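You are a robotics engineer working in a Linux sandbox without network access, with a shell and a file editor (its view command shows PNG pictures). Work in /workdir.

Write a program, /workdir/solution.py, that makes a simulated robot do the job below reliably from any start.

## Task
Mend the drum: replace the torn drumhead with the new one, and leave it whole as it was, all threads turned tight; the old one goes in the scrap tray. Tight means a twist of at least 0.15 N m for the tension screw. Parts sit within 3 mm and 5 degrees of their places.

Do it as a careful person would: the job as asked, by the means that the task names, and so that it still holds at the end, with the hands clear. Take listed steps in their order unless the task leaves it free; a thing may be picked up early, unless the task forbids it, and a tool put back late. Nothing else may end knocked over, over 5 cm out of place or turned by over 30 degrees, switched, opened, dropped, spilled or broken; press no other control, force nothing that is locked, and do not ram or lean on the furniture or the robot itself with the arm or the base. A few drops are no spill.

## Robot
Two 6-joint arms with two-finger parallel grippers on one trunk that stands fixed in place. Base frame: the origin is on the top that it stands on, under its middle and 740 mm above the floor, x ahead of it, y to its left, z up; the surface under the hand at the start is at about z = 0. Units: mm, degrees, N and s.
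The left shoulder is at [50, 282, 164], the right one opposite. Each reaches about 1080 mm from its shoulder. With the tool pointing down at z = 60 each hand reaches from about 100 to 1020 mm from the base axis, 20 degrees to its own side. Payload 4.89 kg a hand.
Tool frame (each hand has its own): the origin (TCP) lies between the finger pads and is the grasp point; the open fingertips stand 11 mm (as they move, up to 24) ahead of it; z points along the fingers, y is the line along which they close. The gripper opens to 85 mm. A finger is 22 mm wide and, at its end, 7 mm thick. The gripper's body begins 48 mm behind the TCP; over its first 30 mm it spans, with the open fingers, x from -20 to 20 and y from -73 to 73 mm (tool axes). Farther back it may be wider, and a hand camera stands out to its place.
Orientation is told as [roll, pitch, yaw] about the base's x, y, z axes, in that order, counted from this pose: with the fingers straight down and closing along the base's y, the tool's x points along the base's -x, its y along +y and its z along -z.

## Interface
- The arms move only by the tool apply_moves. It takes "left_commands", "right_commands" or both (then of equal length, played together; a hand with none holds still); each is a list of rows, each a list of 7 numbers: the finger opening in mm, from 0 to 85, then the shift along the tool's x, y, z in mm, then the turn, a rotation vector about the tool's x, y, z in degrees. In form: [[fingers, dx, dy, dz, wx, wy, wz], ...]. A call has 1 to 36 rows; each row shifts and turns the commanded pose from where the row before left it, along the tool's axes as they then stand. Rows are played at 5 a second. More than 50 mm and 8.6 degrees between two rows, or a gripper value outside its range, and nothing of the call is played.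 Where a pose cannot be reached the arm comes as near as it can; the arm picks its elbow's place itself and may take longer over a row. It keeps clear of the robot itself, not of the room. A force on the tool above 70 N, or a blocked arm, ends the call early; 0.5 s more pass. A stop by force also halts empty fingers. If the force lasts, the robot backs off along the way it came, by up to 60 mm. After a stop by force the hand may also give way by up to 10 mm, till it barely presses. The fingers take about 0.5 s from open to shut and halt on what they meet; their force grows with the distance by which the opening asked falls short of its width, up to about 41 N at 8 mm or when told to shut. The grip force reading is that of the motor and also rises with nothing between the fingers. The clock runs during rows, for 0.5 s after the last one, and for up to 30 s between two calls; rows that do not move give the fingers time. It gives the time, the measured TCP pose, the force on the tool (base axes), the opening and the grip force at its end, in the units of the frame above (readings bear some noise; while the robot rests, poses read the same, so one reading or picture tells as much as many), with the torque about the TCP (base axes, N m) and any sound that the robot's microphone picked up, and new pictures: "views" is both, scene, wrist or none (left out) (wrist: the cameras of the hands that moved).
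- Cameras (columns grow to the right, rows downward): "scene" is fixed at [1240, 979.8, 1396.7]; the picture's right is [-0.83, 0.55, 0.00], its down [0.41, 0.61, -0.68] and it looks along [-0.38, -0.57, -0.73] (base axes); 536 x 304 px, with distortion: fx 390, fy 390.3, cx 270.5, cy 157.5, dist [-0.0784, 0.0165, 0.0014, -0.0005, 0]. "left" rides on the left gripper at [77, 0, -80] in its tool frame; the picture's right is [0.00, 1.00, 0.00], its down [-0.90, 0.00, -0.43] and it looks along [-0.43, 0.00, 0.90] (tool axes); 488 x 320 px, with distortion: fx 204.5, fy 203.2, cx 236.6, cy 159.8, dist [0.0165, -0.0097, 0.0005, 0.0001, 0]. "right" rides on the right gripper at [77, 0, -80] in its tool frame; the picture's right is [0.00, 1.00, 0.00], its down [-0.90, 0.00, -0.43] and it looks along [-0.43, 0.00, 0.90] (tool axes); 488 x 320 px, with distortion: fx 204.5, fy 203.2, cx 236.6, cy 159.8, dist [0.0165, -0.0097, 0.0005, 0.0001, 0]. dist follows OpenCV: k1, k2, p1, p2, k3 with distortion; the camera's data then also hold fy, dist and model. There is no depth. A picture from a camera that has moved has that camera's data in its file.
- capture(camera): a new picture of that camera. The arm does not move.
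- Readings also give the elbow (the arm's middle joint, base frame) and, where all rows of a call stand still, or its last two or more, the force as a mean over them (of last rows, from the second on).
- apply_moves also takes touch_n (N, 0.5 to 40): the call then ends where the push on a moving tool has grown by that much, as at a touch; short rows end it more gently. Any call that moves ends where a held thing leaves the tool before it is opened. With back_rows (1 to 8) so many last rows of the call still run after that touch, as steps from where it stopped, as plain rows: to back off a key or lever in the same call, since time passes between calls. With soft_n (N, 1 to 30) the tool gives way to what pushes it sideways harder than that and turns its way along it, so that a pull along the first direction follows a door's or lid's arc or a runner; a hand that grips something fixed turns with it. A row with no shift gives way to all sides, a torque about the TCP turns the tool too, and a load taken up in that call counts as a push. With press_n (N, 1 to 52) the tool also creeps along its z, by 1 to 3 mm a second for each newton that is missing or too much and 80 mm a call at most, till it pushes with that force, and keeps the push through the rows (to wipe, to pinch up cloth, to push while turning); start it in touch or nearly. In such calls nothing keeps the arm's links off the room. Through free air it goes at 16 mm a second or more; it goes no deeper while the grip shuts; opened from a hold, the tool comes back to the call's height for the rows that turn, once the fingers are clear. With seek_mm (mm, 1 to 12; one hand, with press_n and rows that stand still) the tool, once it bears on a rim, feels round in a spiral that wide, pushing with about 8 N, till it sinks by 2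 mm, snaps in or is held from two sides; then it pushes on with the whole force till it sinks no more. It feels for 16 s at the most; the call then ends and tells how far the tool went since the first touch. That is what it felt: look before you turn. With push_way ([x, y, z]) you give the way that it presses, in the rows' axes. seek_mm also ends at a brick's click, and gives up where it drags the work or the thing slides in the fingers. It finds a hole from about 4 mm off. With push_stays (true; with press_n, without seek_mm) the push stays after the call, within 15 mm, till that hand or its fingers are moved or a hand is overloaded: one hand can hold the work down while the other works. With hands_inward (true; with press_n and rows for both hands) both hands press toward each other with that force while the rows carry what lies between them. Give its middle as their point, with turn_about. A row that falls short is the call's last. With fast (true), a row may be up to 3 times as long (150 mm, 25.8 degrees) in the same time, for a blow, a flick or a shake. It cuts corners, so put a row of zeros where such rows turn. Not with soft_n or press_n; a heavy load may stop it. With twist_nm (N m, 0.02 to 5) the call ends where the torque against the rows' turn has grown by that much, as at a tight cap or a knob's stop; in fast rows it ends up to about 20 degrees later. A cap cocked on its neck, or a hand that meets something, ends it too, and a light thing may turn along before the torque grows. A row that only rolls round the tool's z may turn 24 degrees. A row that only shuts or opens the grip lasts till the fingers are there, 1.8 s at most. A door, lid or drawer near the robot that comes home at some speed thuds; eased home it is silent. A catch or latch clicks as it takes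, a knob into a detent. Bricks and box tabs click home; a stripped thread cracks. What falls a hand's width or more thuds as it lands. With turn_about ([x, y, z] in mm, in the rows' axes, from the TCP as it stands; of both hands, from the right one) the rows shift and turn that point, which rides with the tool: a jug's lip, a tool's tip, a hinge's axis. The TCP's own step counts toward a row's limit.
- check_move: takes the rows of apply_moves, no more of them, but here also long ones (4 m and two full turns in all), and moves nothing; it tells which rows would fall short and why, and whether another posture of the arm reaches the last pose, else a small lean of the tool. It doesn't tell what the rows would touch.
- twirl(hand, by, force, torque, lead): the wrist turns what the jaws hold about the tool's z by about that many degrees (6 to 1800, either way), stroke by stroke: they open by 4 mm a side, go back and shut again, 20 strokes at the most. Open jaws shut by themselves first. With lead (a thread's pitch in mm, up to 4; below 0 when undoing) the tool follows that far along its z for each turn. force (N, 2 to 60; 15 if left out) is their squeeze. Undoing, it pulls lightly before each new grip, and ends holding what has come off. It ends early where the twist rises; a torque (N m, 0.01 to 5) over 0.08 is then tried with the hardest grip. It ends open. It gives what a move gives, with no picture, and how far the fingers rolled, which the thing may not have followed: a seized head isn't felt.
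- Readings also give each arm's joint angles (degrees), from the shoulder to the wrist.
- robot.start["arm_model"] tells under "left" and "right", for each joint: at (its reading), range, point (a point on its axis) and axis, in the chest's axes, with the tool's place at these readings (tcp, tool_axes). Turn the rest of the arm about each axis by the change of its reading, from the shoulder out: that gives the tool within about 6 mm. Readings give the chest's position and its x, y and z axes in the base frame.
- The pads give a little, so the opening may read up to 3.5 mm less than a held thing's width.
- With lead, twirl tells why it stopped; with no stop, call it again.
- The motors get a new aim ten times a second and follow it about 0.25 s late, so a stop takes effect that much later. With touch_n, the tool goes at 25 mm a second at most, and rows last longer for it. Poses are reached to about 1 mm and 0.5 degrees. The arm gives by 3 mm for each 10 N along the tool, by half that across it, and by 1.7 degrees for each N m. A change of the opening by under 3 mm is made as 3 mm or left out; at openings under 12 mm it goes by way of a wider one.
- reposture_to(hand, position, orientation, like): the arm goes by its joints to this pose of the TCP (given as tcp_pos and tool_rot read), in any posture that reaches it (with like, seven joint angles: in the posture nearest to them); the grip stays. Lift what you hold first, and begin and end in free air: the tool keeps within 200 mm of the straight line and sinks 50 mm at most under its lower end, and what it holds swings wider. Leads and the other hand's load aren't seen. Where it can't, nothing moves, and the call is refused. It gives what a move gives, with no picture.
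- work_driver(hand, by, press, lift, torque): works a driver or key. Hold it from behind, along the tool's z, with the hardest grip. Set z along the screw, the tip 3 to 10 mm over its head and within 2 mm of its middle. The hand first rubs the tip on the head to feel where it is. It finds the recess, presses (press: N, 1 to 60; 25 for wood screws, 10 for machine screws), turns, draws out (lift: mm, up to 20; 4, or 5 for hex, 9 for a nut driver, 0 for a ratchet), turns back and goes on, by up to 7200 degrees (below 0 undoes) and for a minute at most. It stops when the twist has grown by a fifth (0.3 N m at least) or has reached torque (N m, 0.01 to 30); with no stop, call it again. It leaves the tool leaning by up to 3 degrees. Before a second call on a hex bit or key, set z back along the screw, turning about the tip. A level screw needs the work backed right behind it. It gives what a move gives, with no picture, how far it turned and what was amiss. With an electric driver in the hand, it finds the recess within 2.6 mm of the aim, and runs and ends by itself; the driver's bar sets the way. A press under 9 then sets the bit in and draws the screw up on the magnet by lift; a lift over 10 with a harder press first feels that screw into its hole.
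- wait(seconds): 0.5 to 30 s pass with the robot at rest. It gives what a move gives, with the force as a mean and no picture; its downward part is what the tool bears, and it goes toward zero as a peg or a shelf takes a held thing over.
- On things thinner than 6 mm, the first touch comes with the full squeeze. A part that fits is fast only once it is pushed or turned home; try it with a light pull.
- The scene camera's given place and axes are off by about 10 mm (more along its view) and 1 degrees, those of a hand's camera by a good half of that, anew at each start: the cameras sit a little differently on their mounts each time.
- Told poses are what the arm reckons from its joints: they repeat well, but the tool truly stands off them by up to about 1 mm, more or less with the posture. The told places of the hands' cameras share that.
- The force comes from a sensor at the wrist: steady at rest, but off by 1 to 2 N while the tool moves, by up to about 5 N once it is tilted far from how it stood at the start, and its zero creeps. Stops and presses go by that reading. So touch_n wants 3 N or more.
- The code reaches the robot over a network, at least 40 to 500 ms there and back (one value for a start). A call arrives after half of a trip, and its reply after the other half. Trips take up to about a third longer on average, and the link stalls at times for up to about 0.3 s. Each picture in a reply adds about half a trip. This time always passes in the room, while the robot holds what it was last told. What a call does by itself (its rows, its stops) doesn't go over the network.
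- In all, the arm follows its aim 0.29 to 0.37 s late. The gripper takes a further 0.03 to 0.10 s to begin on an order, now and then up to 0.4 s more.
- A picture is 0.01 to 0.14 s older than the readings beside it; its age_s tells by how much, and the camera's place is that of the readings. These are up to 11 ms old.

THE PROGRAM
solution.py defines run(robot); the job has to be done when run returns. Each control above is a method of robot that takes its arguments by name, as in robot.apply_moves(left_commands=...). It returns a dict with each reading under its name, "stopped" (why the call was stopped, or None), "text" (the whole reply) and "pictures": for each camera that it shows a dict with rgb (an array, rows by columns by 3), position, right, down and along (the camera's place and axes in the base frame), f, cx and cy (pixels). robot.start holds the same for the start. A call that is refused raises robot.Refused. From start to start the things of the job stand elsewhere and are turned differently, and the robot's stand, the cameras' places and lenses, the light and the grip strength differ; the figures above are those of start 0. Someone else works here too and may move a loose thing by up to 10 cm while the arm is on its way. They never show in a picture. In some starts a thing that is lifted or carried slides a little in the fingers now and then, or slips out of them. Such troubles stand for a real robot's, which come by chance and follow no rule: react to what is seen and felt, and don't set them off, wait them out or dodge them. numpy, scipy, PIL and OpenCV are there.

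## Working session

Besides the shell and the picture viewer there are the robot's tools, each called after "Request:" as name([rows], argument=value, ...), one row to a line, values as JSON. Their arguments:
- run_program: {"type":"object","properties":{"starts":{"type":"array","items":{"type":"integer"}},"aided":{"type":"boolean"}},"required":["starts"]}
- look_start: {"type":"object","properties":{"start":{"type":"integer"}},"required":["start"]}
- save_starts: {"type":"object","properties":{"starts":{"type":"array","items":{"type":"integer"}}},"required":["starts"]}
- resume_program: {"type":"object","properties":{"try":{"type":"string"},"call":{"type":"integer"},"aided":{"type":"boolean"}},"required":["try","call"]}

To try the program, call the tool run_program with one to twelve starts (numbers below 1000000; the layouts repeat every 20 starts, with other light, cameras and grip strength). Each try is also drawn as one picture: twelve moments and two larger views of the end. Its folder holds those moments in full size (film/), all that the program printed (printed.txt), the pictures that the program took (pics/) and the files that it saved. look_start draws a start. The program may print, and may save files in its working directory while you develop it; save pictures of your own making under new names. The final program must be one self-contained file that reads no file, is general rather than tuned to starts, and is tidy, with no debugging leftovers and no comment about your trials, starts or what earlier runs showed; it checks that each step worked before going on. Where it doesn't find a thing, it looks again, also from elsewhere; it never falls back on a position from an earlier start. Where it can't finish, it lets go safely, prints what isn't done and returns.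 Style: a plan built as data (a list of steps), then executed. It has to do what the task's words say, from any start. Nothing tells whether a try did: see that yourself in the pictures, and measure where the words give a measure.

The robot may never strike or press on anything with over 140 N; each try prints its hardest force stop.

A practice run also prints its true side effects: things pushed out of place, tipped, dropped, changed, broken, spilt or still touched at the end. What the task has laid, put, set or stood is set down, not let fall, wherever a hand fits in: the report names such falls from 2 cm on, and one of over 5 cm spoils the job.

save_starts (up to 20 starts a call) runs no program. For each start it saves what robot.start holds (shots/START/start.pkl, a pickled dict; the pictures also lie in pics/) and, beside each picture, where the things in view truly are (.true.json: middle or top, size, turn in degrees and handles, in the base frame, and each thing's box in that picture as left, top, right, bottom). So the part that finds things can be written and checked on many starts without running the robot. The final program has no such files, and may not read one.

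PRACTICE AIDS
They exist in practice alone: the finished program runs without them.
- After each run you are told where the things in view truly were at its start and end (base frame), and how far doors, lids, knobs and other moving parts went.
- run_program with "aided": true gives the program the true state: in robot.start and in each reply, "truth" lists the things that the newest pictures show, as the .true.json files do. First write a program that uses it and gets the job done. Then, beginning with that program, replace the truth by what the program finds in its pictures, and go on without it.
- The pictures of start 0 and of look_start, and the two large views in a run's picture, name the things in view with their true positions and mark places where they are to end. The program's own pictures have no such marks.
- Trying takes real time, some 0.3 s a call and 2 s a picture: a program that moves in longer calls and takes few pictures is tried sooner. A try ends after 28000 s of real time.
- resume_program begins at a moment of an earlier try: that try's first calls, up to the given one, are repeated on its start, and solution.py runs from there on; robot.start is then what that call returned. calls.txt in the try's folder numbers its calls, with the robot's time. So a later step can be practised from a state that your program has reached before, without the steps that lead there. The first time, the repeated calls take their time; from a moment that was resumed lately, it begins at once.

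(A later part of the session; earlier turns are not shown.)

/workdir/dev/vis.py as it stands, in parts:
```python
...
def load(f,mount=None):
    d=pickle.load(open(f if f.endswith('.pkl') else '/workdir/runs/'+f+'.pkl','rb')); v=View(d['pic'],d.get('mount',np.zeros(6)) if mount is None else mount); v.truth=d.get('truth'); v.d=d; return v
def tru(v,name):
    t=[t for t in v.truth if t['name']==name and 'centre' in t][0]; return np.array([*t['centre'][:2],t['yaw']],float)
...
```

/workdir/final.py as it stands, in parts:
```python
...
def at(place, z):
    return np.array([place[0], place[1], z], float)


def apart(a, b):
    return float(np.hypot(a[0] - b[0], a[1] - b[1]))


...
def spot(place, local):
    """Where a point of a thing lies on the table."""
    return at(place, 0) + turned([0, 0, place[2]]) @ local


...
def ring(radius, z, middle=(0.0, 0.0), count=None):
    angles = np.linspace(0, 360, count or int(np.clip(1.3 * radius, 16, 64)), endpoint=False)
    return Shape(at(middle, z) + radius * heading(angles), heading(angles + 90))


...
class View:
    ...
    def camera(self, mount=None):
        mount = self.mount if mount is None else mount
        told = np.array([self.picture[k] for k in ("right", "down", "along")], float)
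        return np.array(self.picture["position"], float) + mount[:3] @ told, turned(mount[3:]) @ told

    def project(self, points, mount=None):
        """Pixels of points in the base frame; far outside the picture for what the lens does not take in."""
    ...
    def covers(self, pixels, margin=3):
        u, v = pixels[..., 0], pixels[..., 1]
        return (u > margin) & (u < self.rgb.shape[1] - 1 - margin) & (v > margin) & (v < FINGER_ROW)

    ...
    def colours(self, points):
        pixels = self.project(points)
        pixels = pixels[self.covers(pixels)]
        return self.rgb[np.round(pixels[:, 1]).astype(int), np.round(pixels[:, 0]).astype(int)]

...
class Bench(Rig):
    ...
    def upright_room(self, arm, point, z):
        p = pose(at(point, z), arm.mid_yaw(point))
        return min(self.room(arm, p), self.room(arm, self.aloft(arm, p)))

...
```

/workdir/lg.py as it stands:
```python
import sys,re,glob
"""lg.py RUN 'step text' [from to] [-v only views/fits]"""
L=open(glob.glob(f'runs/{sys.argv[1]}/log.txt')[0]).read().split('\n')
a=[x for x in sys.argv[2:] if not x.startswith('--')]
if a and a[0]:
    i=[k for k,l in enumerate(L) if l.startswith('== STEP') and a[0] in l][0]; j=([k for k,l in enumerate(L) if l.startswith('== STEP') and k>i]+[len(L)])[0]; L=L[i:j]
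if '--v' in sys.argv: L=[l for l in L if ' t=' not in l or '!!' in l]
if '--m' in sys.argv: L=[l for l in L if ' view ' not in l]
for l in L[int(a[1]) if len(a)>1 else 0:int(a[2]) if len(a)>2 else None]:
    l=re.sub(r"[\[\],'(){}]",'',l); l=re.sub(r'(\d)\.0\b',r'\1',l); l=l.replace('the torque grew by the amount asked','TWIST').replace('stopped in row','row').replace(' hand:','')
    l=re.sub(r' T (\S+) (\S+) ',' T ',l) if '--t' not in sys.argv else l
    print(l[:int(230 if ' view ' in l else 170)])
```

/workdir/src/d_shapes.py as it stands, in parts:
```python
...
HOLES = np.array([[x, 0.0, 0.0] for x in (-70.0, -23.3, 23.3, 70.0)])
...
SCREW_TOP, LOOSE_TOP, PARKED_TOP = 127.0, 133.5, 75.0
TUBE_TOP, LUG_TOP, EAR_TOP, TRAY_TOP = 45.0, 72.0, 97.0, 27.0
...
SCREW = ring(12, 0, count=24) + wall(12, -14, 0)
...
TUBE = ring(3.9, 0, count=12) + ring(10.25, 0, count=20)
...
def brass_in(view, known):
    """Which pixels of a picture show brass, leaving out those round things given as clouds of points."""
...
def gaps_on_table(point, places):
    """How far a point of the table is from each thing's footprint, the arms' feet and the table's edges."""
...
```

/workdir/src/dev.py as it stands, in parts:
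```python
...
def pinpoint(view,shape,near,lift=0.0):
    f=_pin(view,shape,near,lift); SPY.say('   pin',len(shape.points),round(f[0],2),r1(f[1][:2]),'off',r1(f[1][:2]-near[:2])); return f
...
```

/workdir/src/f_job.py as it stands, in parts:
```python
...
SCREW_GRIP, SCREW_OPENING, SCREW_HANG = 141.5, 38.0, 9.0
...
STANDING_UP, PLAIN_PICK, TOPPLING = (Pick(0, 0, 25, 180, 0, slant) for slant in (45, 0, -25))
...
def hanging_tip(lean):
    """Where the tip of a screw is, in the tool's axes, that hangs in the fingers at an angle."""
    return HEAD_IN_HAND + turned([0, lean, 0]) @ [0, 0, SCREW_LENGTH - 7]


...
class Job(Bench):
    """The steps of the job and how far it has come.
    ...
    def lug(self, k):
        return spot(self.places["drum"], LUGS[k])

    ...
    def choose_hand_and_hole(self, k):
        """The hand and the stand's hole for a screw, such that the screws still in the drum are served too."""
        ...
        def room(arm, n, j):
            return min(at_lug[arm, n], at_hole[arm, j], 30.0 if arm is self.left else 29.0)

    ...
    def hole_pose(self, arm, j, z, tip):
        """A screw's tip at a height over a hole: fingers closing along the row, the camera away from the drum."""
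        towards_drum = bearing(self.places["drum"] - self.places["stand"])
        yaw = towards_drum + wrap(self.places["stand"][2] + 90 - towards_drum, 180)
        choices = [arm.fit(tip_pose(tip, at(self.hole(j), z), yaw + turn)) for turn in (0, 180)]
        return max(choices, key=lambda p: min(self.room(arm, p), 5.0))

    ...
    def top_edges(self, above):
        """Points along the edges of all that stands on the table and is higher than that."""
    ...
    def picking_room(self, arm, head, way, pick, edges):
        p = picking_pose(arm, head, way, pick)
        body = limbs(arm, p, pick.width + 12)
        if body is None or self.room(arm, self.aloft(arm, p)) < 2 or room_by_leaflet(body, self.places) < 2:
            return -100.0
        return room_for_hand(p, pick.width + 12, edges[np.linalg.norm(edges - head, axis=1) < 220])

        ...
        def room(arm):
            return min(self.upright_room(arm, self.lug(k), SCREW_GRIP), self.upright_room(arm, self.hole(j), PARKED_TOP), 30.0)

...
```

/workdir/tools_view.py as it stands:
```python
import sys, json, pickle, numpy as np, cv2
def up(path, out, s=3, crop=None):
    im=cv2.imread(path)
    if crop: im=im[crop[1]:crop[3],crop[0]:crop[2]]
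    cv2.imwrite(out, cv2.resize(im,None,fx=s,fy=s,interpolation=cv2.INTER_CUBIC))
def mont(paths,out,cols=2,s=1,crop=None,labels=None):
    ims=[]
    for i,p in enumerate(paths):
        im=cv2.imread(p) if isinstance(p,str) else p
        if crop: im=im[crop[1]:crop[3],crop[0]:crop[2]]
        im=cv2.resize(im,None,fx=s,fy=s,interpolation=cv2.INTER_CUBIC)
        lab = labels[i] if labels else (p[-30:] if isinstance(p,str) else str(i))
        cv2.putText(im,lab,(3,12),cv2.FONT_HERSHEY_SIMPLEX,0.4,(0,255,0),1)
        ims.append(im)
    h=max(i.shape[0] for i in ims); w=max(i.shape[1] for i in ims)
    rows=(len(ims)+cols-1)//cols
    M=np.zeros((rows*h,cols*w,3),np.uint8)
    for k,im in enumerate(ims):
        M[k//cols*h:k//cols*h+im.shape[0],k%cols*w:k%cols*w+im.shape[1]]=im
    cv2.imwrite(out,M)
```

```bash
cd /workdir; for s in 42 51 67 68 54 50; do echo "#### $s"; grep -E "dropped|INSPECT|PICK|TIP|TROUBLE|STEP (drop|rec)" runs/030_start$s/log.txt | sed -e 's/[][(),]//g' | cut -c1-190; done
```

```text
#### 42
== STEP drop 0 call 133 
!! dropped 0 0 391.0 54.7 160.7
== STEP recover 0 call 142 
   INSPECT 474.0 268.0 10.0 -> 0.0 TRUE 312.0 84.0 34.0 61.0 180
   INSPECT 474.0 238.0 10.0 -> 0.39 474.8 230.8 15.0 0 True TRUE 312.0 84.0 34.0 61.0 180
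   PICK 474.8 230.8 15.0 0 True left 0 0 25 0 0 45 room 10.0
!! TROUBLE Trouble'the screw is not between the fingers'
   INSPECT 474.0 307.0 10.0 -> 0.37 463.1 297.0 13.5 -91 False TRUE 312.0 84.0 34.0 61.0 180
   PICK 463.1 297.0 13.5 -91 False left 0 0 25 180 0 45 room 15.4
!! TROUBLE Trouble'the screw is not between the fingers'
   INSPECT 312.0 85.0 10.0 -> 0.79 312.0 82.4 11.5 0 True TRUE 312.0 84.0 34.0 61.0 180
   PICK 312.0 82.4 11.5 0 True left 0 0 25 180 0 0 room 33.2
!! TROUBLE Trouble'there is no free place for the screw'
   TIP None
!! TROUBLE Trouble'there is no free place for the screw'
   TIP None
!! TROUBLE Trouble'there is no free place for the screw'
#### 51
== STEP drop 0 call 125 
!! dropped 0 0 417.5 115.3 164.4
== STEP recover 0 call 134 
   INSPECT 447.0 295.0 10.0 -> 0.43 436.2 294.2 12.6 -80 False TRUE 452.0 71.0 11.0 63.0 86
   PICK 436.2 294.2 12.6 -80 False left 0 0 25 180 0 45 room 15.0
!! TROUBLE Trouble'the screw is not between the fingers'
   INSPECT 471.0 52.0 10.0 -> 0.62 474.8 58.3 11.1 154 False TRUE 452.0 71.0 11.0 63.0 86
   PICK 474.8 58.3 11.1 154 False left 0 0 28 155 0 0 room -8.2
   INSPECT 597.0 259.0 10.0 -> 0.68 596.5 256.6 12.5 104 False TRUE 590.0 281.0 9.0 -165.0 79
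   PICK 596.5 256.6 12.5 104 False left 0 0 25 180 0 0 room 7.5
!! TROUBLE Trouble'the left hand met something on its way down'
   INSPECT 597.0 259.0 10.0 -> 0.69 596.6 256.9 12.7 104 False TRUE 590.0 281.0 9.0 -165.0 79
   PICK 596.6 256.9 12.7 104 False left 20 0 11 180 0 0 room 12.6
!! TROUBLE Trouble'the left hand met something on its way down'
   INSPECT 594.0 259.0 10.0 -> 0.68 596.5 256.3 12.0 104 False TRUE 590.0 281.0 9.0 -165.0 79
   PICK 596.5 256.3 12.0 104 False left 0 10 17 270 0 0 room 24.2
== STEP drop 1 call 236 
!! dropped 2 2 563.3 -101.4 230.0
== STEP recover 1 call 245 
   INSPECT 627.0 274.0 10.0 -> 0.68 628.4 269.3 16.3 134 False TRUE 595.0 -148.0 12.0 45.0 88 611.0 287.0 8.0 -132.0 80
   PICK 628.4 269.3 16.3 134 False left 0 0 25 180 0 45 room 26.3
   TIP 35.9 -0.8 64.8 36
== STEP drop 2 call 277 
!! TROUBLE Trouble'the screw is not between the fingers'
!! TROUBLE Trouble'the screw is not between the fingers'
!! TROUBLE Trouble'the screw is not between the fingers'
!! TROUBLE Trouble'the screw is not between the fingers'
!! TROUBLE Trouble'the screw is not between the fingers'
#### 67
== STEP drop 0 call 132 
!! dropped 0 0 386.9 -21.1 150.0
== STEP recover 0 call 141 
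   INSPECT 456.0 247.0 10.0 -> 0.41 444.1 248.2 13.9 -87 False TRUE 314.0 -56.0 34.0 -148.0 180
   PICK 444.1 248.2 13.9 -87 False left 0 0 25 180 0 45 room 16.8
!! TROUBLE Trouble'the screw is not between the fingers'
== STEP drop 1 call 166 
!! dropped 2 2 590.8 -61.1 230.0
== STEP recover 1 call 175 
   INSPECT 447.0 244.0 10.0 -> 0.39 434.3 246.8 13.6 -87 False TRUE 865.0 187.0 -728.0 118.0 79 314.0 -56.0 34.0 -148.0 180
   PICK 434.3 246.8 13.6 -87 False left 0 0 25 180 0 45 room 16.5
!! TROUBLE Trouble'the screw is not between the fingers'
   INSPECT 315.0 -56.0 10.0 -> 0.83 314.7 -56.2 8.9 0 True TRUE 865.0 187.0 -728.0 118.0 79 314.0 -56.0 34.0 -148.0 180
   PICK 314.7 -56.2 8.9 0 True left 0 0 25 150 0 0 room 11.6
!! TROUBLE Trouble'the stand was not found'
!! TROUBLE Trouble'the stand was not found'
!! TROUBLE Trouble'the stand was not found'
!! TROUBLE Trouble'the stand was not found'
#### 68
== STEP drop 0 call 137 
!! dropped 0 0 489.6 34.4 185.5
== STEP recover 0 call 149 
   INSPECT 453.0 229.0 10.0 -> 0.42 441.4 230.5 14.1 -77 False TRUE 522.0 218.0 14.0 149.0 79
   PICK 441.4 230.5 14.1 -77 False left 0 0 25 180 0 45 room 16.9
!! TROUBLE Trouble'the screw is not between the fingers'
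   INSPECT 546.0 241.0 10.0 -> 0.52 548.7 245.4 11.7 -120 False TRUE 535.0 221.0 14.0 149.0 79
   PICK 548.7 245.4 11.7 -120 False left 37 0 5 180 0 0 room 7.6
   INSPECT 393.0 -8.0 10.0 -> 0.67 392.3 -2.5 15.7 -92 False TRUE 392.0 -28.0 9.0 178.0 79
   PICK 392.3 -2.5 15.7 -92 False left 0 0 25 180 0 45 room 20.7
   TIP 36.6 -1.9 64.5 37
== STEP drop 1 call 276 
!! dropped 2 2 651.7 -157.6 230.0
== STEP recover 1 call 286 
   INSPECT 480.0 181.0 10.0 -> 0.0 TRUE 623.0 -101.0 110.0 74.0 79
   INSPECT 603.0 -89.0 112.0 -> 0.75 598.4 -90.9 116.4 -24 False TRUE 623.0 -101.0 110.0 74.0 79
   PICK 598.4 -90.9 116.4 -24 False left 0 10 17 270 0 0 room 6.1
   INSPECT 627.0 271.0 10.0 -> 0.68 628.7 267.1 15.8 134 False TRUE 609.0 286.0 8.0 -125.0 80
   PICK 628.7 267.1 15.8 134 False left 0 0 25 180 0 45 room 31.9
   TIP 35.7 1.1 64.9 36
== STEP drop 2 call 353 
!! dropped 0 1 522.9 -39.7 230.0
== STEP recover 2 call 362 
   INSPECT 462.0 232.0 10.0 -> 0.42 455.1 232.4 15.0 -77 False TRUE 456.0 -41.0 9.0 54.0 79
   PICK 455.1 232.4 15.0 -77 False left 0 0 25 180 0 45 room 18.4
!! TROUBLE Trouble'the screw is not between the fingers'
   INSPECT 483.0 -35.0 10.0 -> 0.62 481.2 -39.8 16.9 -177 False TRUE 456.0 -41.0 9.0 54.0 79
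   PICK 481.2 -39.8 16.9 -177 False left 0 0 25 180 0 -20 room 9.8
   INSPECT 390.0 -2.0 10.0 -> 0.65 389.2 1.2 14.3 -90 False TRUE 390.0 -24.0 8.0 146.0 80
   PICK 389.2 1.2 14.3 -90 False left 0 0 25 180 0 45 room 18.4
   TIP 35.2 -2.4 65.1 36
#### 54
== STEP drop 0 call 121 
!! dropped 0 0 396.7 97.2 167.7
== STEP recover 0 call 132 
   INSPECT 459.0 286.0 10.0 -> 0.39 449.3 288.2 12.0 -90 False TRUE 398.0 110.0 11.0 8.0 86
   PICK 449.3 288.2 12.0 -90 False left 0 0 25 180 0 45 room 14.3
!! TROUBLE Trouble'the screw is not between the fingers'
   INSPECT 396.0 133.0 10.0 -> 0.58 395.7 137.7 13.3 -85 False TRUE 398.0 110.0 11.0 8.0 86
   PICK 395.7 137.7 13.3 -85 False left 0 0 25 180 0 0 room 7.5
   INSPECT 462.0 289.0 10.0 -> 0.39 449.5 285.0 13.9 -90 False TRUE 607.0 72.0 9.0 -40.0 79
   PICK 449.5 285.0 13.9 -90 False left 0 0 25 180 0 45 room 17.2
!! TROUBLE Trouble'the screw is not between the fingers'
   INSPECT 618.0 88.0 10.0 -> 0.72 623.4 92.3 17.1 -131 False TRUE 607.0 72.0 9.0 -40.0 79
   PICK 623.4 92.3 17.1 -131 False left 0 0 25 180 0 45 room 52.9
   TIP 36.1 -0.6 64.7 37
== STEP drop 1 call 239 
!! dropped 2 2 582.3 -84.5 230.0
== STEP recover 1 call 248 
   INSPECT 513.0 -98.0 112.0 -> 0.56 517.1 -98.6 114.6 -171 False TRUE 491.0 -103.0 110.0 -78.0 80
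   PICK 517.1 -98.6 114.6 -171 False left 0 0 25 180 0 45 room 20.5
   TIP 37.5 -0.8 64.2 38
== STEP drop 2 call 291 
!! dropped 0 1 445.3 15.7 230.0
== STEP recover 2 call 300 
   INSPECT 405.0 22.0 10.0 -> 0.67 405.9 25.2 12.5 -83 False TRUE 409.0 -2.0 9.0 174.0 79
   PICK 405.9 25.2 12.5 -83 False left 0 0 25 180 0 0 room 9.9
   INSPECT 462.0 286.0 10.0 -> 0.39 449.6 286.3 11.8 -90 False TRUE 609.0 72.0 9.0 119.0 79
   PICK 449.6 286.3 11.8 -90 False left 20 0 11 180 0 0 room 55.4
!! TROUBLE Trouble'the screw is not between the fingers'
   INSPECT 624.0 91.0 10.0 -> 0.69 627.3 91.9 16.2 -133 False TRUE 609.0 72.0 9.0 119.0 79
   PICK 627.3 91.9 16.2 -133 False left 0 0 25 180 0 45 room 53.5
   TIP 36.8 1.3 64.5 37
#### 50
== STEP drop 0 call 121 
!! dropped 0 0 496.7 165.5 165.2
== STEP recover 0 call 131 
   INSPECT 459.0 373.0 10.0 -> 0.37 448.9 367.9 16.0 -83 False TRUE 562.0 235.0 9.0 -133.0 79
   PICK 448.9 367.9 16.0 -83 False left 0 0 25 180 0 0 room 61.1
!! TROUBLE Trouble'the screw is not between the fingers'
== STEP drop 1 call 153 
!! dropped 2 2 558.2 -50.4 230.0
== STEP recover 1 call 162 
   INSPECT 459.0 361.0 10.0 -> 0.4 448.2 370.7 14.3 -83 False TRUE 558.0 -77.0 110.0 -12.0 79 562.0 235.0 9.0 -133.0 79
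   PICK 448.2 370.7 14.3 -83 False left 0 0 25 180 0 45 room 16.3
!! TROUBLE Trouble'the screw is not between the fingers'
== STEP drop 2 call 187 
!! TROUBLE Trouble'the screw is not between the fingers'
!! TROUBLE Trouble'the screw is not between the fingers'
!! TROUBLE Trouble'the screw is not between the fingers'
!! TROUBLE Trouble'the screw is not between the fingers'
!! TROUBLE Trouble'the screw is not between the fingers'
```

```bash
cd /workdir && python lg.py 030_start50 'recover 0' --v | cut -c1-130; echo; python lg.py 030_start67 'recover 1' --v | cut -c1-130 | tail -42
```

```text
== STEP recover 0 call 131 
#133 view v0133r drum 580 -45 50 101 0 new 403 -285 40 90 0 hoop 581 -44 102 101 0 crew 547 166 41 -50 2 crew 527 -125 94 101 0 cr
   fit 150 0.78 1 570.9 163.7 -4 was 568.7 165.8 -4.8
   pin 24 0.48 505.7 171 off 4.6 2.4
   pin 24 0.46 590.3 164.6 off -3.9 2.5
   pin 24 0.49 632.9 161.6 off -7.8 2.8
#135 view v0135r drum 580 -45 50 101 0 new 403 -285 40 90 0 hoop 581 -44 102 101 0 crew 547 166 41 -50 2 crew 527 -125 94 101 0 cr
   fit 150 0.78 1 580.2 -44.7 -33.7 was 581.5 -45 -33.9
   pin 24 0.25 644.6 -84.7 off -15.5 13.3
#138 view v0138l drum 580 -45 50 101 0 new 403 -285 40 90 0 hoop 581 -44 102 101 0 crew 547 166 41 -50 2 crew 527 -125 94 101 0 cr
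#140 view v0140l drum 580 -45 50 101 0 new 403 -285 40 90 0 hoop 581 -44 102 101 0 crew 547 166 41 -50 2 crew 527 -125 94 101 0 cr
#142 view v0142l drum 580 -45 50 101 0 new 403 -285 40 90 0 hoop 581 -44 102 101 0 crew 547 166 41 -50 2 crew 527 -125 94 101 0 cr
#144 view v0144l drum 580 -45 50 101 0 new 403 -285 40 90 0 hoop 581 -44 102 101 0 crew 547 166 41 -50 2 crew 527 -125 94 101 0 cr
   INSPECT 459 373 10 -> 0.37 448.9 367.9 16 -83 False TRUE 562 235 9 -133 79
   PICK 448.9 367.9 16 -83 False left 0 0 25 180 0 0 room 61.1
!! TROUBLE Troublethe screw is not between the fingers
#153 view v0153l drum 580 -45 50 101 0 new 403 -285 40 90 0 hoop 581 -44 102 101 0 crew 547 166 41 -50 2 crew 527 -125 94 101 0 cr
   fit 150 0.83 1 571.9 163.7 -4.3 was 570.9 163.7 -4
   pin 24 0.56 508.8 165.5 off 6.8 -3.4
   pin 24 0.57 594.9 159.4 off -0.2 -2.5
   pin 24 0.69 637.6 156.1 off -4.1 -2.4

   fit 150 0.77 0.77 418.9 -1.5 17.5 was 465.2 13.1 17.5
#248 view v0248l drum 616 -114 50 88 0 new 427 -371 40 100 0 hoop 615 -113 102 88 0 crew 550 -44 94 88 0 crew 865 187 -728 118 79 
   fit 150 0.73 0.92 465 12.6 17.4 was 418.9 -1.5 17.5
#250 view v0250l drum 616 -114 50 88 0 new 427 -371 40 100 0 hoop 615 -113 102 88 0 crew 550 -44 94 88 0 crew 865 187 -728 118 79 
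   fit 150 0.77 0.77 418.8 -1.6 17.5 was 465 12.6 17.4
#252 view v0252l drum 616 -114 50 88 0 new 427 -371 40 100 0 hoop 615 -113 102 88 0 crew 550 -44 94 88 0 crew 865 187 -728 118 79 
   fit 150 0.76 0.88 465.3 12.8 17.5 was 418.8 -1.6 17.5
#254 view v0254l drum 616 -114 50 88 0 new 427 -371 40 100 0 hoop 615 -113 102 88 0 crew 550 -44 94 88 0 crew 865 187 -728 118 79 
   fit 150 0.78 0.77 418.7 -1.6 17.6 was 465.3 12.8 17.5
#256 view v0256l drum 616 -114 50 88 0 new 427 -371 40 100 0 hoop 615 -113 102 88 0 crew 550 -44 94 88 0 crew 865 187 -728 118 79 
   fit 150 0.76 0.88 465.3 12.7 17.4 was 418.7 -1.6 17.6
!! TROUBLE Troublethe stand was not found
#260 view v0260l drum 616 -114 50 88 0 new 427 -371 40 100 0 hoop 615 -113 102 88 0 crew 550 -44 94 88 0 crew 865 187 -728 118 79 
   fit 150 0.78 0.77 419.1 -1.6 17.4 was 465.3 12.7 17.4
#262 view v0262l drum 616 -114 50 88 0 new 427 -371 40 100 0 hoop 615 -113 102 88 0 crew 550 -44 94 88 0 crew 865 187 -728 118 79 
   fit 150 0.74 0.9 464.9 12.7 17.5 was 419.1 -1.6 17.4
#264 view v0264l drum 616 -114 50 88 0 new 427 -371 40 100 0 hoop 615 -113 102 88 0 crew 550 -44 94 88 0 crew 865 187 -728 118 79 
   fit 150 0.78 0.77 418.7 -1.8 17.5 was 464.9 12.7 17.5
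#266 view v0266l drum 616 -114 50 88 0 new 427 -371 40 100 0 hoop 615 -113 102 88 0 crew 550 -44 94 88 0 crew 865 187 -728 118 79 
   fit 150 0.77 0.85 465.4 12.6 17.4 was 418.7 -1.8 17.5
#268 view v0268l drum 616 -114 50 88 0 new 427 -371 40 100 0 hoop 615 -113 102 88 0 crew 550 -44 94 88 0 crew 865 187 -728 118 79 
   fit 150 0.77 0.77 418.8 -1.4 17.3 was 465.4 12.6 17.4
#270 view v0270l drum 616 -114 50 88 0 new 427 -371 40 100 0 hoop 615 -113 102 88 0 crew 550 -44 94 88 0 crew 865 187 -728 118 79 
   fit 150 0.72 0.92 464.9 12.8 17.4 was 418.8 -1.4 17.3
#272 view v0272l drum 616 -114 50 88 0 new 427 -371 40 100 0 hoop 615 -113 102 88 0 crew 550 -44 94 88 0 crew 865 187 -728 118 79 
   fit 150 0.76 0.77 419.2 -1.5 17.4 was 464.9 12.8 17.4
!! TROUBLE Troublethe stand was not found
#276 view v0276l drum 616 -114 50 88 0 new 427 -371 40 100 0 hoop 615 -113 102 88 0 crew 550 -44 94 88 0 crew 865 187 -728 118 79 
   fit 150 0.73 0.92 465.1 12.9 17.4 was 419.2 -1.5 17.4
#278 view v0278l drum 616 -114 50 88 0 new 427 -371 40 100 0 hoop 615 -113 102 88 0 crew 550 -44 94 88 0 crew 865 187 -728 118 79 
   fit 150 0.77 0.77 418.9 -1.6 17.5 was 465.1 12.9 17.4
#280 view v0280l drum 616 -114 50 88 0 new 427 -371 40 100 0 hoop 615 -113 102 88 0 crew 550 -44 94 88 0 crew 865 187 -728 118 79 
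   fit 150 0.71 0.85 466.9 13.6 17.3 was 418.9 -1.6 17.5
#282 view v0282l drum 616 -114 50 88 0 new 427 -371 40 100 0 hoop 615 -113 102 88 0 crew 550 -44 94 88 0 crew 865 187 -728 118 79 
   fit 150 0.79 0.77 419 -1.8 17.5 was 466.9 13.6 17.3
#284 view v0284l drum 616 -114 50 88 0 new 427 -371 40 100 0 hoop 615 -113 102 88 0 crew 550 -44 94 88 0 crew 865 187 -728 118 79 
   fit 150 0.74 0.9 464.9 12.6 17.5 was 419 -1.8 17.5
#286 view v0286l drum 616 -114 50 88 0 new 427 -371 40 100 0 hoop 615 -113 102 88 0 crew 550 -44 94 88 0 crew 865 187 -728 118 79 
   fit 150 0.77 0.77 418.7 -1.7 17.5 was 464.9 12.6 17.5
#288 view v0288l drum 616 -114 50 88 0 new 427 -371 40 100 0 hoop 615 -113 102 88 0 crew 550 -44 94 88 0 crew 865 187 -728 118 79 
   fit 150 0.75 0.88 465.3 12.9 17.4 was 418.7 -1.7 17.5
!! TROUBLE Troublethe stand was not found
```

```bash
cd /workdir/dev && cat > t26.py <<'EOF'
from vis import *
import os
def J(v):
    j=Job(Rb); j.__dict__.update(v.d['state']); return j
def one(f):
    v=load(f); out=[]
    if not v.truth or not v.d['state']['places'] or 'find' in v.d['step']: return out
    try: st=tru(v,'screw stand')+[0,0,-90]
    except IndexError: return out
    cam=v.camera()[0]
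    if apart(cam,st)>80 or cam[2]>330: return out
    sc=[t for t in v.truth if t['name']=='tension screw' and 'centre' in t]
    for h in HOLES:
        p=spot(st,h)
        if not v.covers(v.project(at(p,75)),10): continue
        there=any(apart(t['centre'],p)<6 and abs(t['centre'][2]-41)<3 for t in sc)
        a,pl=pinpoint(v,SCREW,p,PARKED_TOP); b,pt=pinpoint(v,TUBE,p,TUBE_TOP)
        m=brass_in(v,[]); px=np.round(v.project(ring(7,75,p).points)).astype(int); px[:,1]=np.minimum(px[:,1],177)
        c=v.colours(ring(5,75,p).points).mean(0)
        out.append((there,a,apart(pl,p),b,apart(pt,p),m[px[:,1],px[:,0]].mean(),*c))
    return out
fs=sorted(glob.glob('/workdir/runs/024*/v0*.pkl')+glob.glob('/workdir/runs/030*/v0*.pkl'))
with ProcessPoolExecutor(2) as ex: R=np.array([r for o in ex.map(one,fs,chunksize=20) for r in o])
np.save('/tmp/holes.npy',R)
for t in (1,0):
    X=R[R[:,0]==t]; print('present' if t else 'absent',len(X))
    for nm,col in (('screw',X[:,1]),('off',X[:,2]),('tube',X[:,3]),('diff',X[:,1]-X[:,3]),('brass',X[:,5])): print('  ',nm,np.percentile(col,[0,1,10,50,90,99,100]))
v=load('030_start50/v0142l'); w=load('030_start54/v0304l' if os.path.exists('/workdir/runs/030_start54/v0304l.pkl') else '030_start50/v0144l')
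cv2.imwrite('/tmp/a.png',np.hstack([cv2.resize(x.picture['rgb'][:200,:,::-1],None,fx=1.6,fy=1.6) for x in (v,w)]))
EOF
time python t26.py
```

```text
present 266
   screw [0.7  0.81 0.91 0.98 0.99 0.99 0.99]
   off [0.07 0.18 0.65 1.68 3.32 4.49 4.77]
   tube [0.11 0.14 0.18 0.29 0.35 0.38 0.4 ]
   diff [0.35 0.46 0.6  0.68 0.8  0.84 0.85]
   brass [0.   0.   0.   0.88 1.   1.   1.  ]
absent 509
   screw [0.06 0.12 0.43 0.49 0.55 0.62 0.69]
   off [ 0.76  1.27  2.47  5.23  7.68 15.47 17.56]
   tube [0.66 0.73 0.8  0.87 0.93 0.96 0.97]
   diff [-0.74 -0.69 -0.45 -0.37 -0.32 -0.26 -0.18]
   brass [0.   0.   0.06 0.12 0.19 0.31 0.38]
real	2m20.682s
user	4m35.089s
sys	0m1.188s
```

View /tmp/a.png

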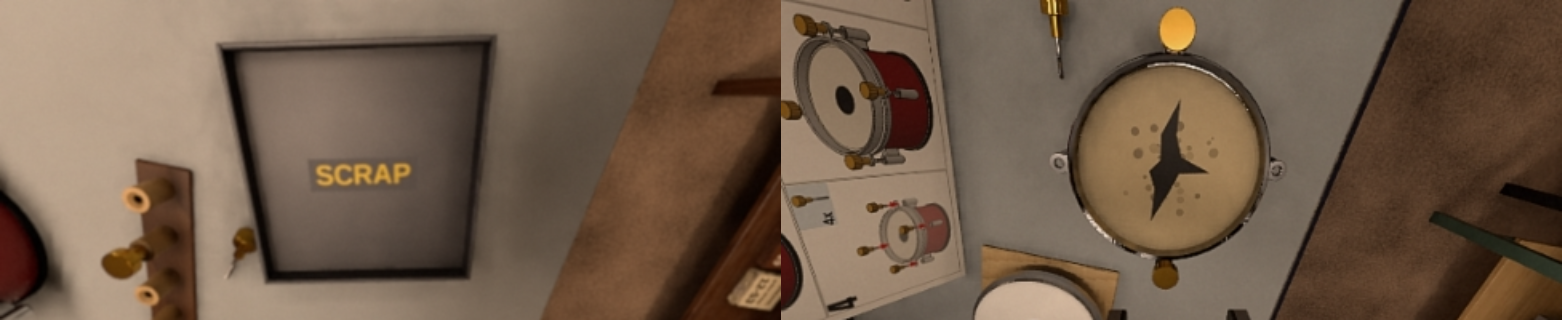

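```bash
cd /workdir && python lg.py 030_start54 'recover 1' --m | grep -v "pin \|fit " | cut -c1-150 | tail -34; cat > dev/t27.py <<'EOF'
from vis import *
import os
def J(v):
    j=Job(Rb); j.__dict__.update(v.d['state']); return j
f=sorted(glob.glob('/workdir/runs/030_start42/v0*.pkl'))[-1]; j=J(load(f)); print(j.places,j.screws,j.hole_of)
print([ (a.name,h) for a,h in [j.choose_hand_and_hole(0)]])
for a in j.arms: print(a.name,[round(j.room(a,j.hole_pose(a,h,TUBE_TOP,hanging_tip(35)))) for h in range(4)],[round(j.upright_room(a,j.lug(k),SCREW_GRIP)) for k in range(4)])
points = [np.array([x, y, 12.5]) for x in np.arange(300, 660, 30) for y in np.arange(-480, 500, 30)]
points = [p for p in points if min(gaps_on_table(p, j.places).values()) > 70]
E=j.top_edges(0)
for p in points: print(p,[[round(max(j.picking_room(a,p,w,pk,E) for w in range(0,360,45))) for pk in (PLAIN_PICK,STANDING_UP)] for a in j.arms])
EOF
cd dev; python t27.py
```

```text
#254 t=613 r 578.6 -85.6 380.3 0.3 0 -0.2 F 0 0.4 -0.9 T -0.02 o 85.2 0 
#256 t=619.6 r 586.5 -83.6 380.1 0 0 179.9 F 0 -1.1 0.2 T -0.02 o 85.2 0.1 
#258 t=627.5 r 519.7 -134.3 261.3 -0.1 -0.3 -80.2 F 0.6 0 0.1 T -0.01 o 85.2 0 
#260 t=633.1 r 506.5 -61.9 261.4 -0.1 0.3 100.1 F 0.3 -1 -0.7 T -0.03 o 85.2 0 
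   INSPECT 513 -98 112 -> 0.56 517.1 -98.6 114.6 -171 False TRUE 491 -103 110 -78 80
   PICK 517.1 -98.6 114.6 -171 False left 0 0 25 180 0 45 room 20.5
#262 t=637.4 r 339.9 -288.7 399.1 0.1 0 0 F 0.3 -0.5 -0.6 T 0 o 85.2 0 
#263 t=640.6 l 526.9 -96.9 227.9 0.4 44.8 9.5 F 1.9 2 0.2 T 0.16 o 36.8 0 
#264 t=645 l 527.5 -96.5 139.5 0.2 44.8 9.5 F 1.9 2.2 0.2 T 0.18 o 36.8 0.1 touch_n: 5
#265 t=645.9 l 527.6 -96.5 139.4 0.2 45.5 9.6 F 1.8 2 0.2 T 0.16 o 36.8 0 
#266 t=646.9 l 528.4 -96.9 139.5 -0.3 45.2 9.2 F 1.7 1.7 0.3 T 0.14 o 36.8 0 
#267 t=650.1 l 528.7 -96.5 126.2 -0.2 45.2 9.2 F 1.4 2 1.5 T 0.16 o 36.8 0.2 touch_n: 4 row 12 left TOUCH
#268 t=651 l 528.7 -96.5 126.3 -0.2 45.2 9.2 F 1.5 1.9 1 T 0.15 o 36.8 0 
#269 t=652.4 l 529.1 -96 127.1 -0.1 45.2 9.3 F 2.03 3.11 2.45 T 0.15 o 24 42.9 
#270 t=654.8 l 528.5 -96.8 166.8 -0.2 45.2 9.2 F 1.4 1.8 -1.2 T 0.13 o 24 42.8 touch_n: 5
#271 t=657.2 l 594.9 -73.7 230.8 -0.1 -0.3 9.5 F -0.2 -0.4 -0.6 T 0 o 24 42 
   TIP 37.5 -0.8 64.2 38
#273 t=661.9 l 457 63.6 229.5 0.2 0.1 -79.1 F 0 -0.6 -0.4 T 0 o 24 42.7 
#275 t=664.4 l 427.6 103.1 230.6 0.3 -37.8 -79.6 F 1.2 -1.1 0 T -0.08 o 24 43 
#276 t=669.1 l 427.6 104.4 132.2 -0.3 -38 -78.7 F 0.8 -0.9 0.5 T -0.05 o 24 42.8 touch_n: 5
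#277 t=670.1 l 427.6 104.3 132.1 0.2 -37.6 -79.5 F 0.8 -0.8 0.8 T -0.05 o 24 42.7 
#278 t=671 l 428.3 103.7 133.3 0.2 -37.6 -79.5 F 0.6 -0.7 0.3 T -0.05 o 24 42.8 
#279 t=672 l 429.2 104.5 132.8 -0.3 -38 -79.2 F 0.8 -1.3 0.2 T -0.05 o 24 42.5 
#280 t=673 l 427.4 103.9 132.8 -0.3 -38 -78.7 F 0.9 -1.4 0.1 T -0.06 o 24 43.1 
#281 t=676.2 l 427.8 103.9 117 -0.3 -37.9 -78.7 F 0.5 -0.6 0.6 T -0.01 o 24 43.2 touch_n: 3.5 row 13 left TOUCH
#282 t=677.2 l 428 103.8 121.1 -0.3 -38 -78.7 F 0.5 -1 -0.4 T -0.03 o 24 42.6 
#283 t=678.2 l 428.8 103.9 121.4 0.4 -38 -79.2 F 0.4 -1.4 -0.2 T -0.03 o 24 43.4 
#284 t=679.2 l 430.4 104 121.4 0.4 -38 -79.2 F 0.4 -1.3 0.1 T -0.01 o 24 42.5 
#285 t=680.7 l 430.5 104.1 117.9 0.4 -37.9 -79.2 F 0.4 -1 0.5 T -0.03 o 24 43.1 touch_n: 3.5 row 4 left TOUCH
#286 t=681.7 l 430.3 103.8 121.9 0.4 -38 -79.2 F 0.5 -1.6 -0.3 T -0.01 o 24 43.4 
#287 t=682.6 l 429.3 106 121.7 0 -37.6 -78.9 F 0.5 -1.3 0 T -0.03 o 24 42.7 
#288 t=689 l 429.2 104.8 83.2 -0.4 -37.8 -78.7 F 0.5 -1.5 1.7 T 0 o 24 42.9 touch_n: 3.5 row 28 left TOUCH
#289 t=690.3 l 429.2 104.8 83.2 -0.5 -37.8 -78.7 F 0.48 -1.27 1.25 T -0.03 o 38 0.1 
#290 t=692.9 l 458.5 63.1 230.6 0 0.1 -78.6 F -0.2 -0.3 0.3 T 0 o 38 0.1 
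{'drum': array([ 582.3 , -109.03,   45.61]), 'new head': array([ 410.31, -316.41,    0.  ]), 'stand': array([466.86,  76.85,  23.86]), 'tray': array([477.14, 269.38,   0.2 ]), 'leaflet': array([199.87, -74.44,  -0.34])} {0: 'hand', 1: 'drum', 2: 'stand', 3: 'drum'} {0: 0, 2: 1}
[('left', 0)]
left [79, 113, 113, 105] [73, 74, 74, 21]
right [51, 45, 58, 49] [15, 60, 47, 7]
[ 300.  -480.    12.5] [[-100, -100], [-100, 52]]
[300.  210.   12.5] [[64, 14], [64, 30]]
[300.  240.   12.5] [[64, 14], [-100, 30]]
[300.  270.   12.5] [[64, 15], [-100, 30]]
[300.  300.   12.5] [[64, 15], [-100, 29]]
[300.  330.   12.5] [[64, 14], [-100, 6]]
[300.  360.   12.5] [[64, 14], [-100, 6]]
[300.  390.   12.5] [[-100, 49], [-100, 13]]
[300.  420.   12.5] [[-100, 54], [-100, 63]]
[ 390.  -120.    12.5] [[67, 38], [67, 38]]
[390.  -90.   12.5] [[68, 19], [68, 38]]
[390.  -60.   12.5] [[51, -3], [51, 38]]
[ 540.  -480.    12.5] [[-100, -100], [-100, -100]]
[ 570.  -480.    12.5] [[-100, -100], [-100, -100]]
[ 570.  -450.    12.5] [[-100, -100], [-100, -100]]
[ 600.  -480.    12.5] [[-100, -100], [-100, -100]]
[ 600.  -450.    12.5] [[-100, -100], [-100, -100]]
[ 600.  -420.    12.5] [[-100, -100], [-100, -100]]
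[ 600.  -390.    12.5] [[-100, -100], [-100, -100]]
[ 630.  -480.    12.5] [[-100, -100], [-100, -100]]
[ 630.  -450.    12.5] [[-100, -100], [-100, -100]]
[ 630.  -420.    12.5] [[-100, -100], [-100, -100]]
[ 630.  -390.    12.5] [[-100, -100], [-100, -100]]
[ 630.  -360.    12.5] [[-100, -100], [-100, -100]]
[ 630.  -330.    12.5] [[-100, -100], [-100, -100]]
[ 630.  -300.    12.5] [[-100, -39], [-100, -100]]
[630.   60.   12.5] [[41, 45], [-100, 2]]
```

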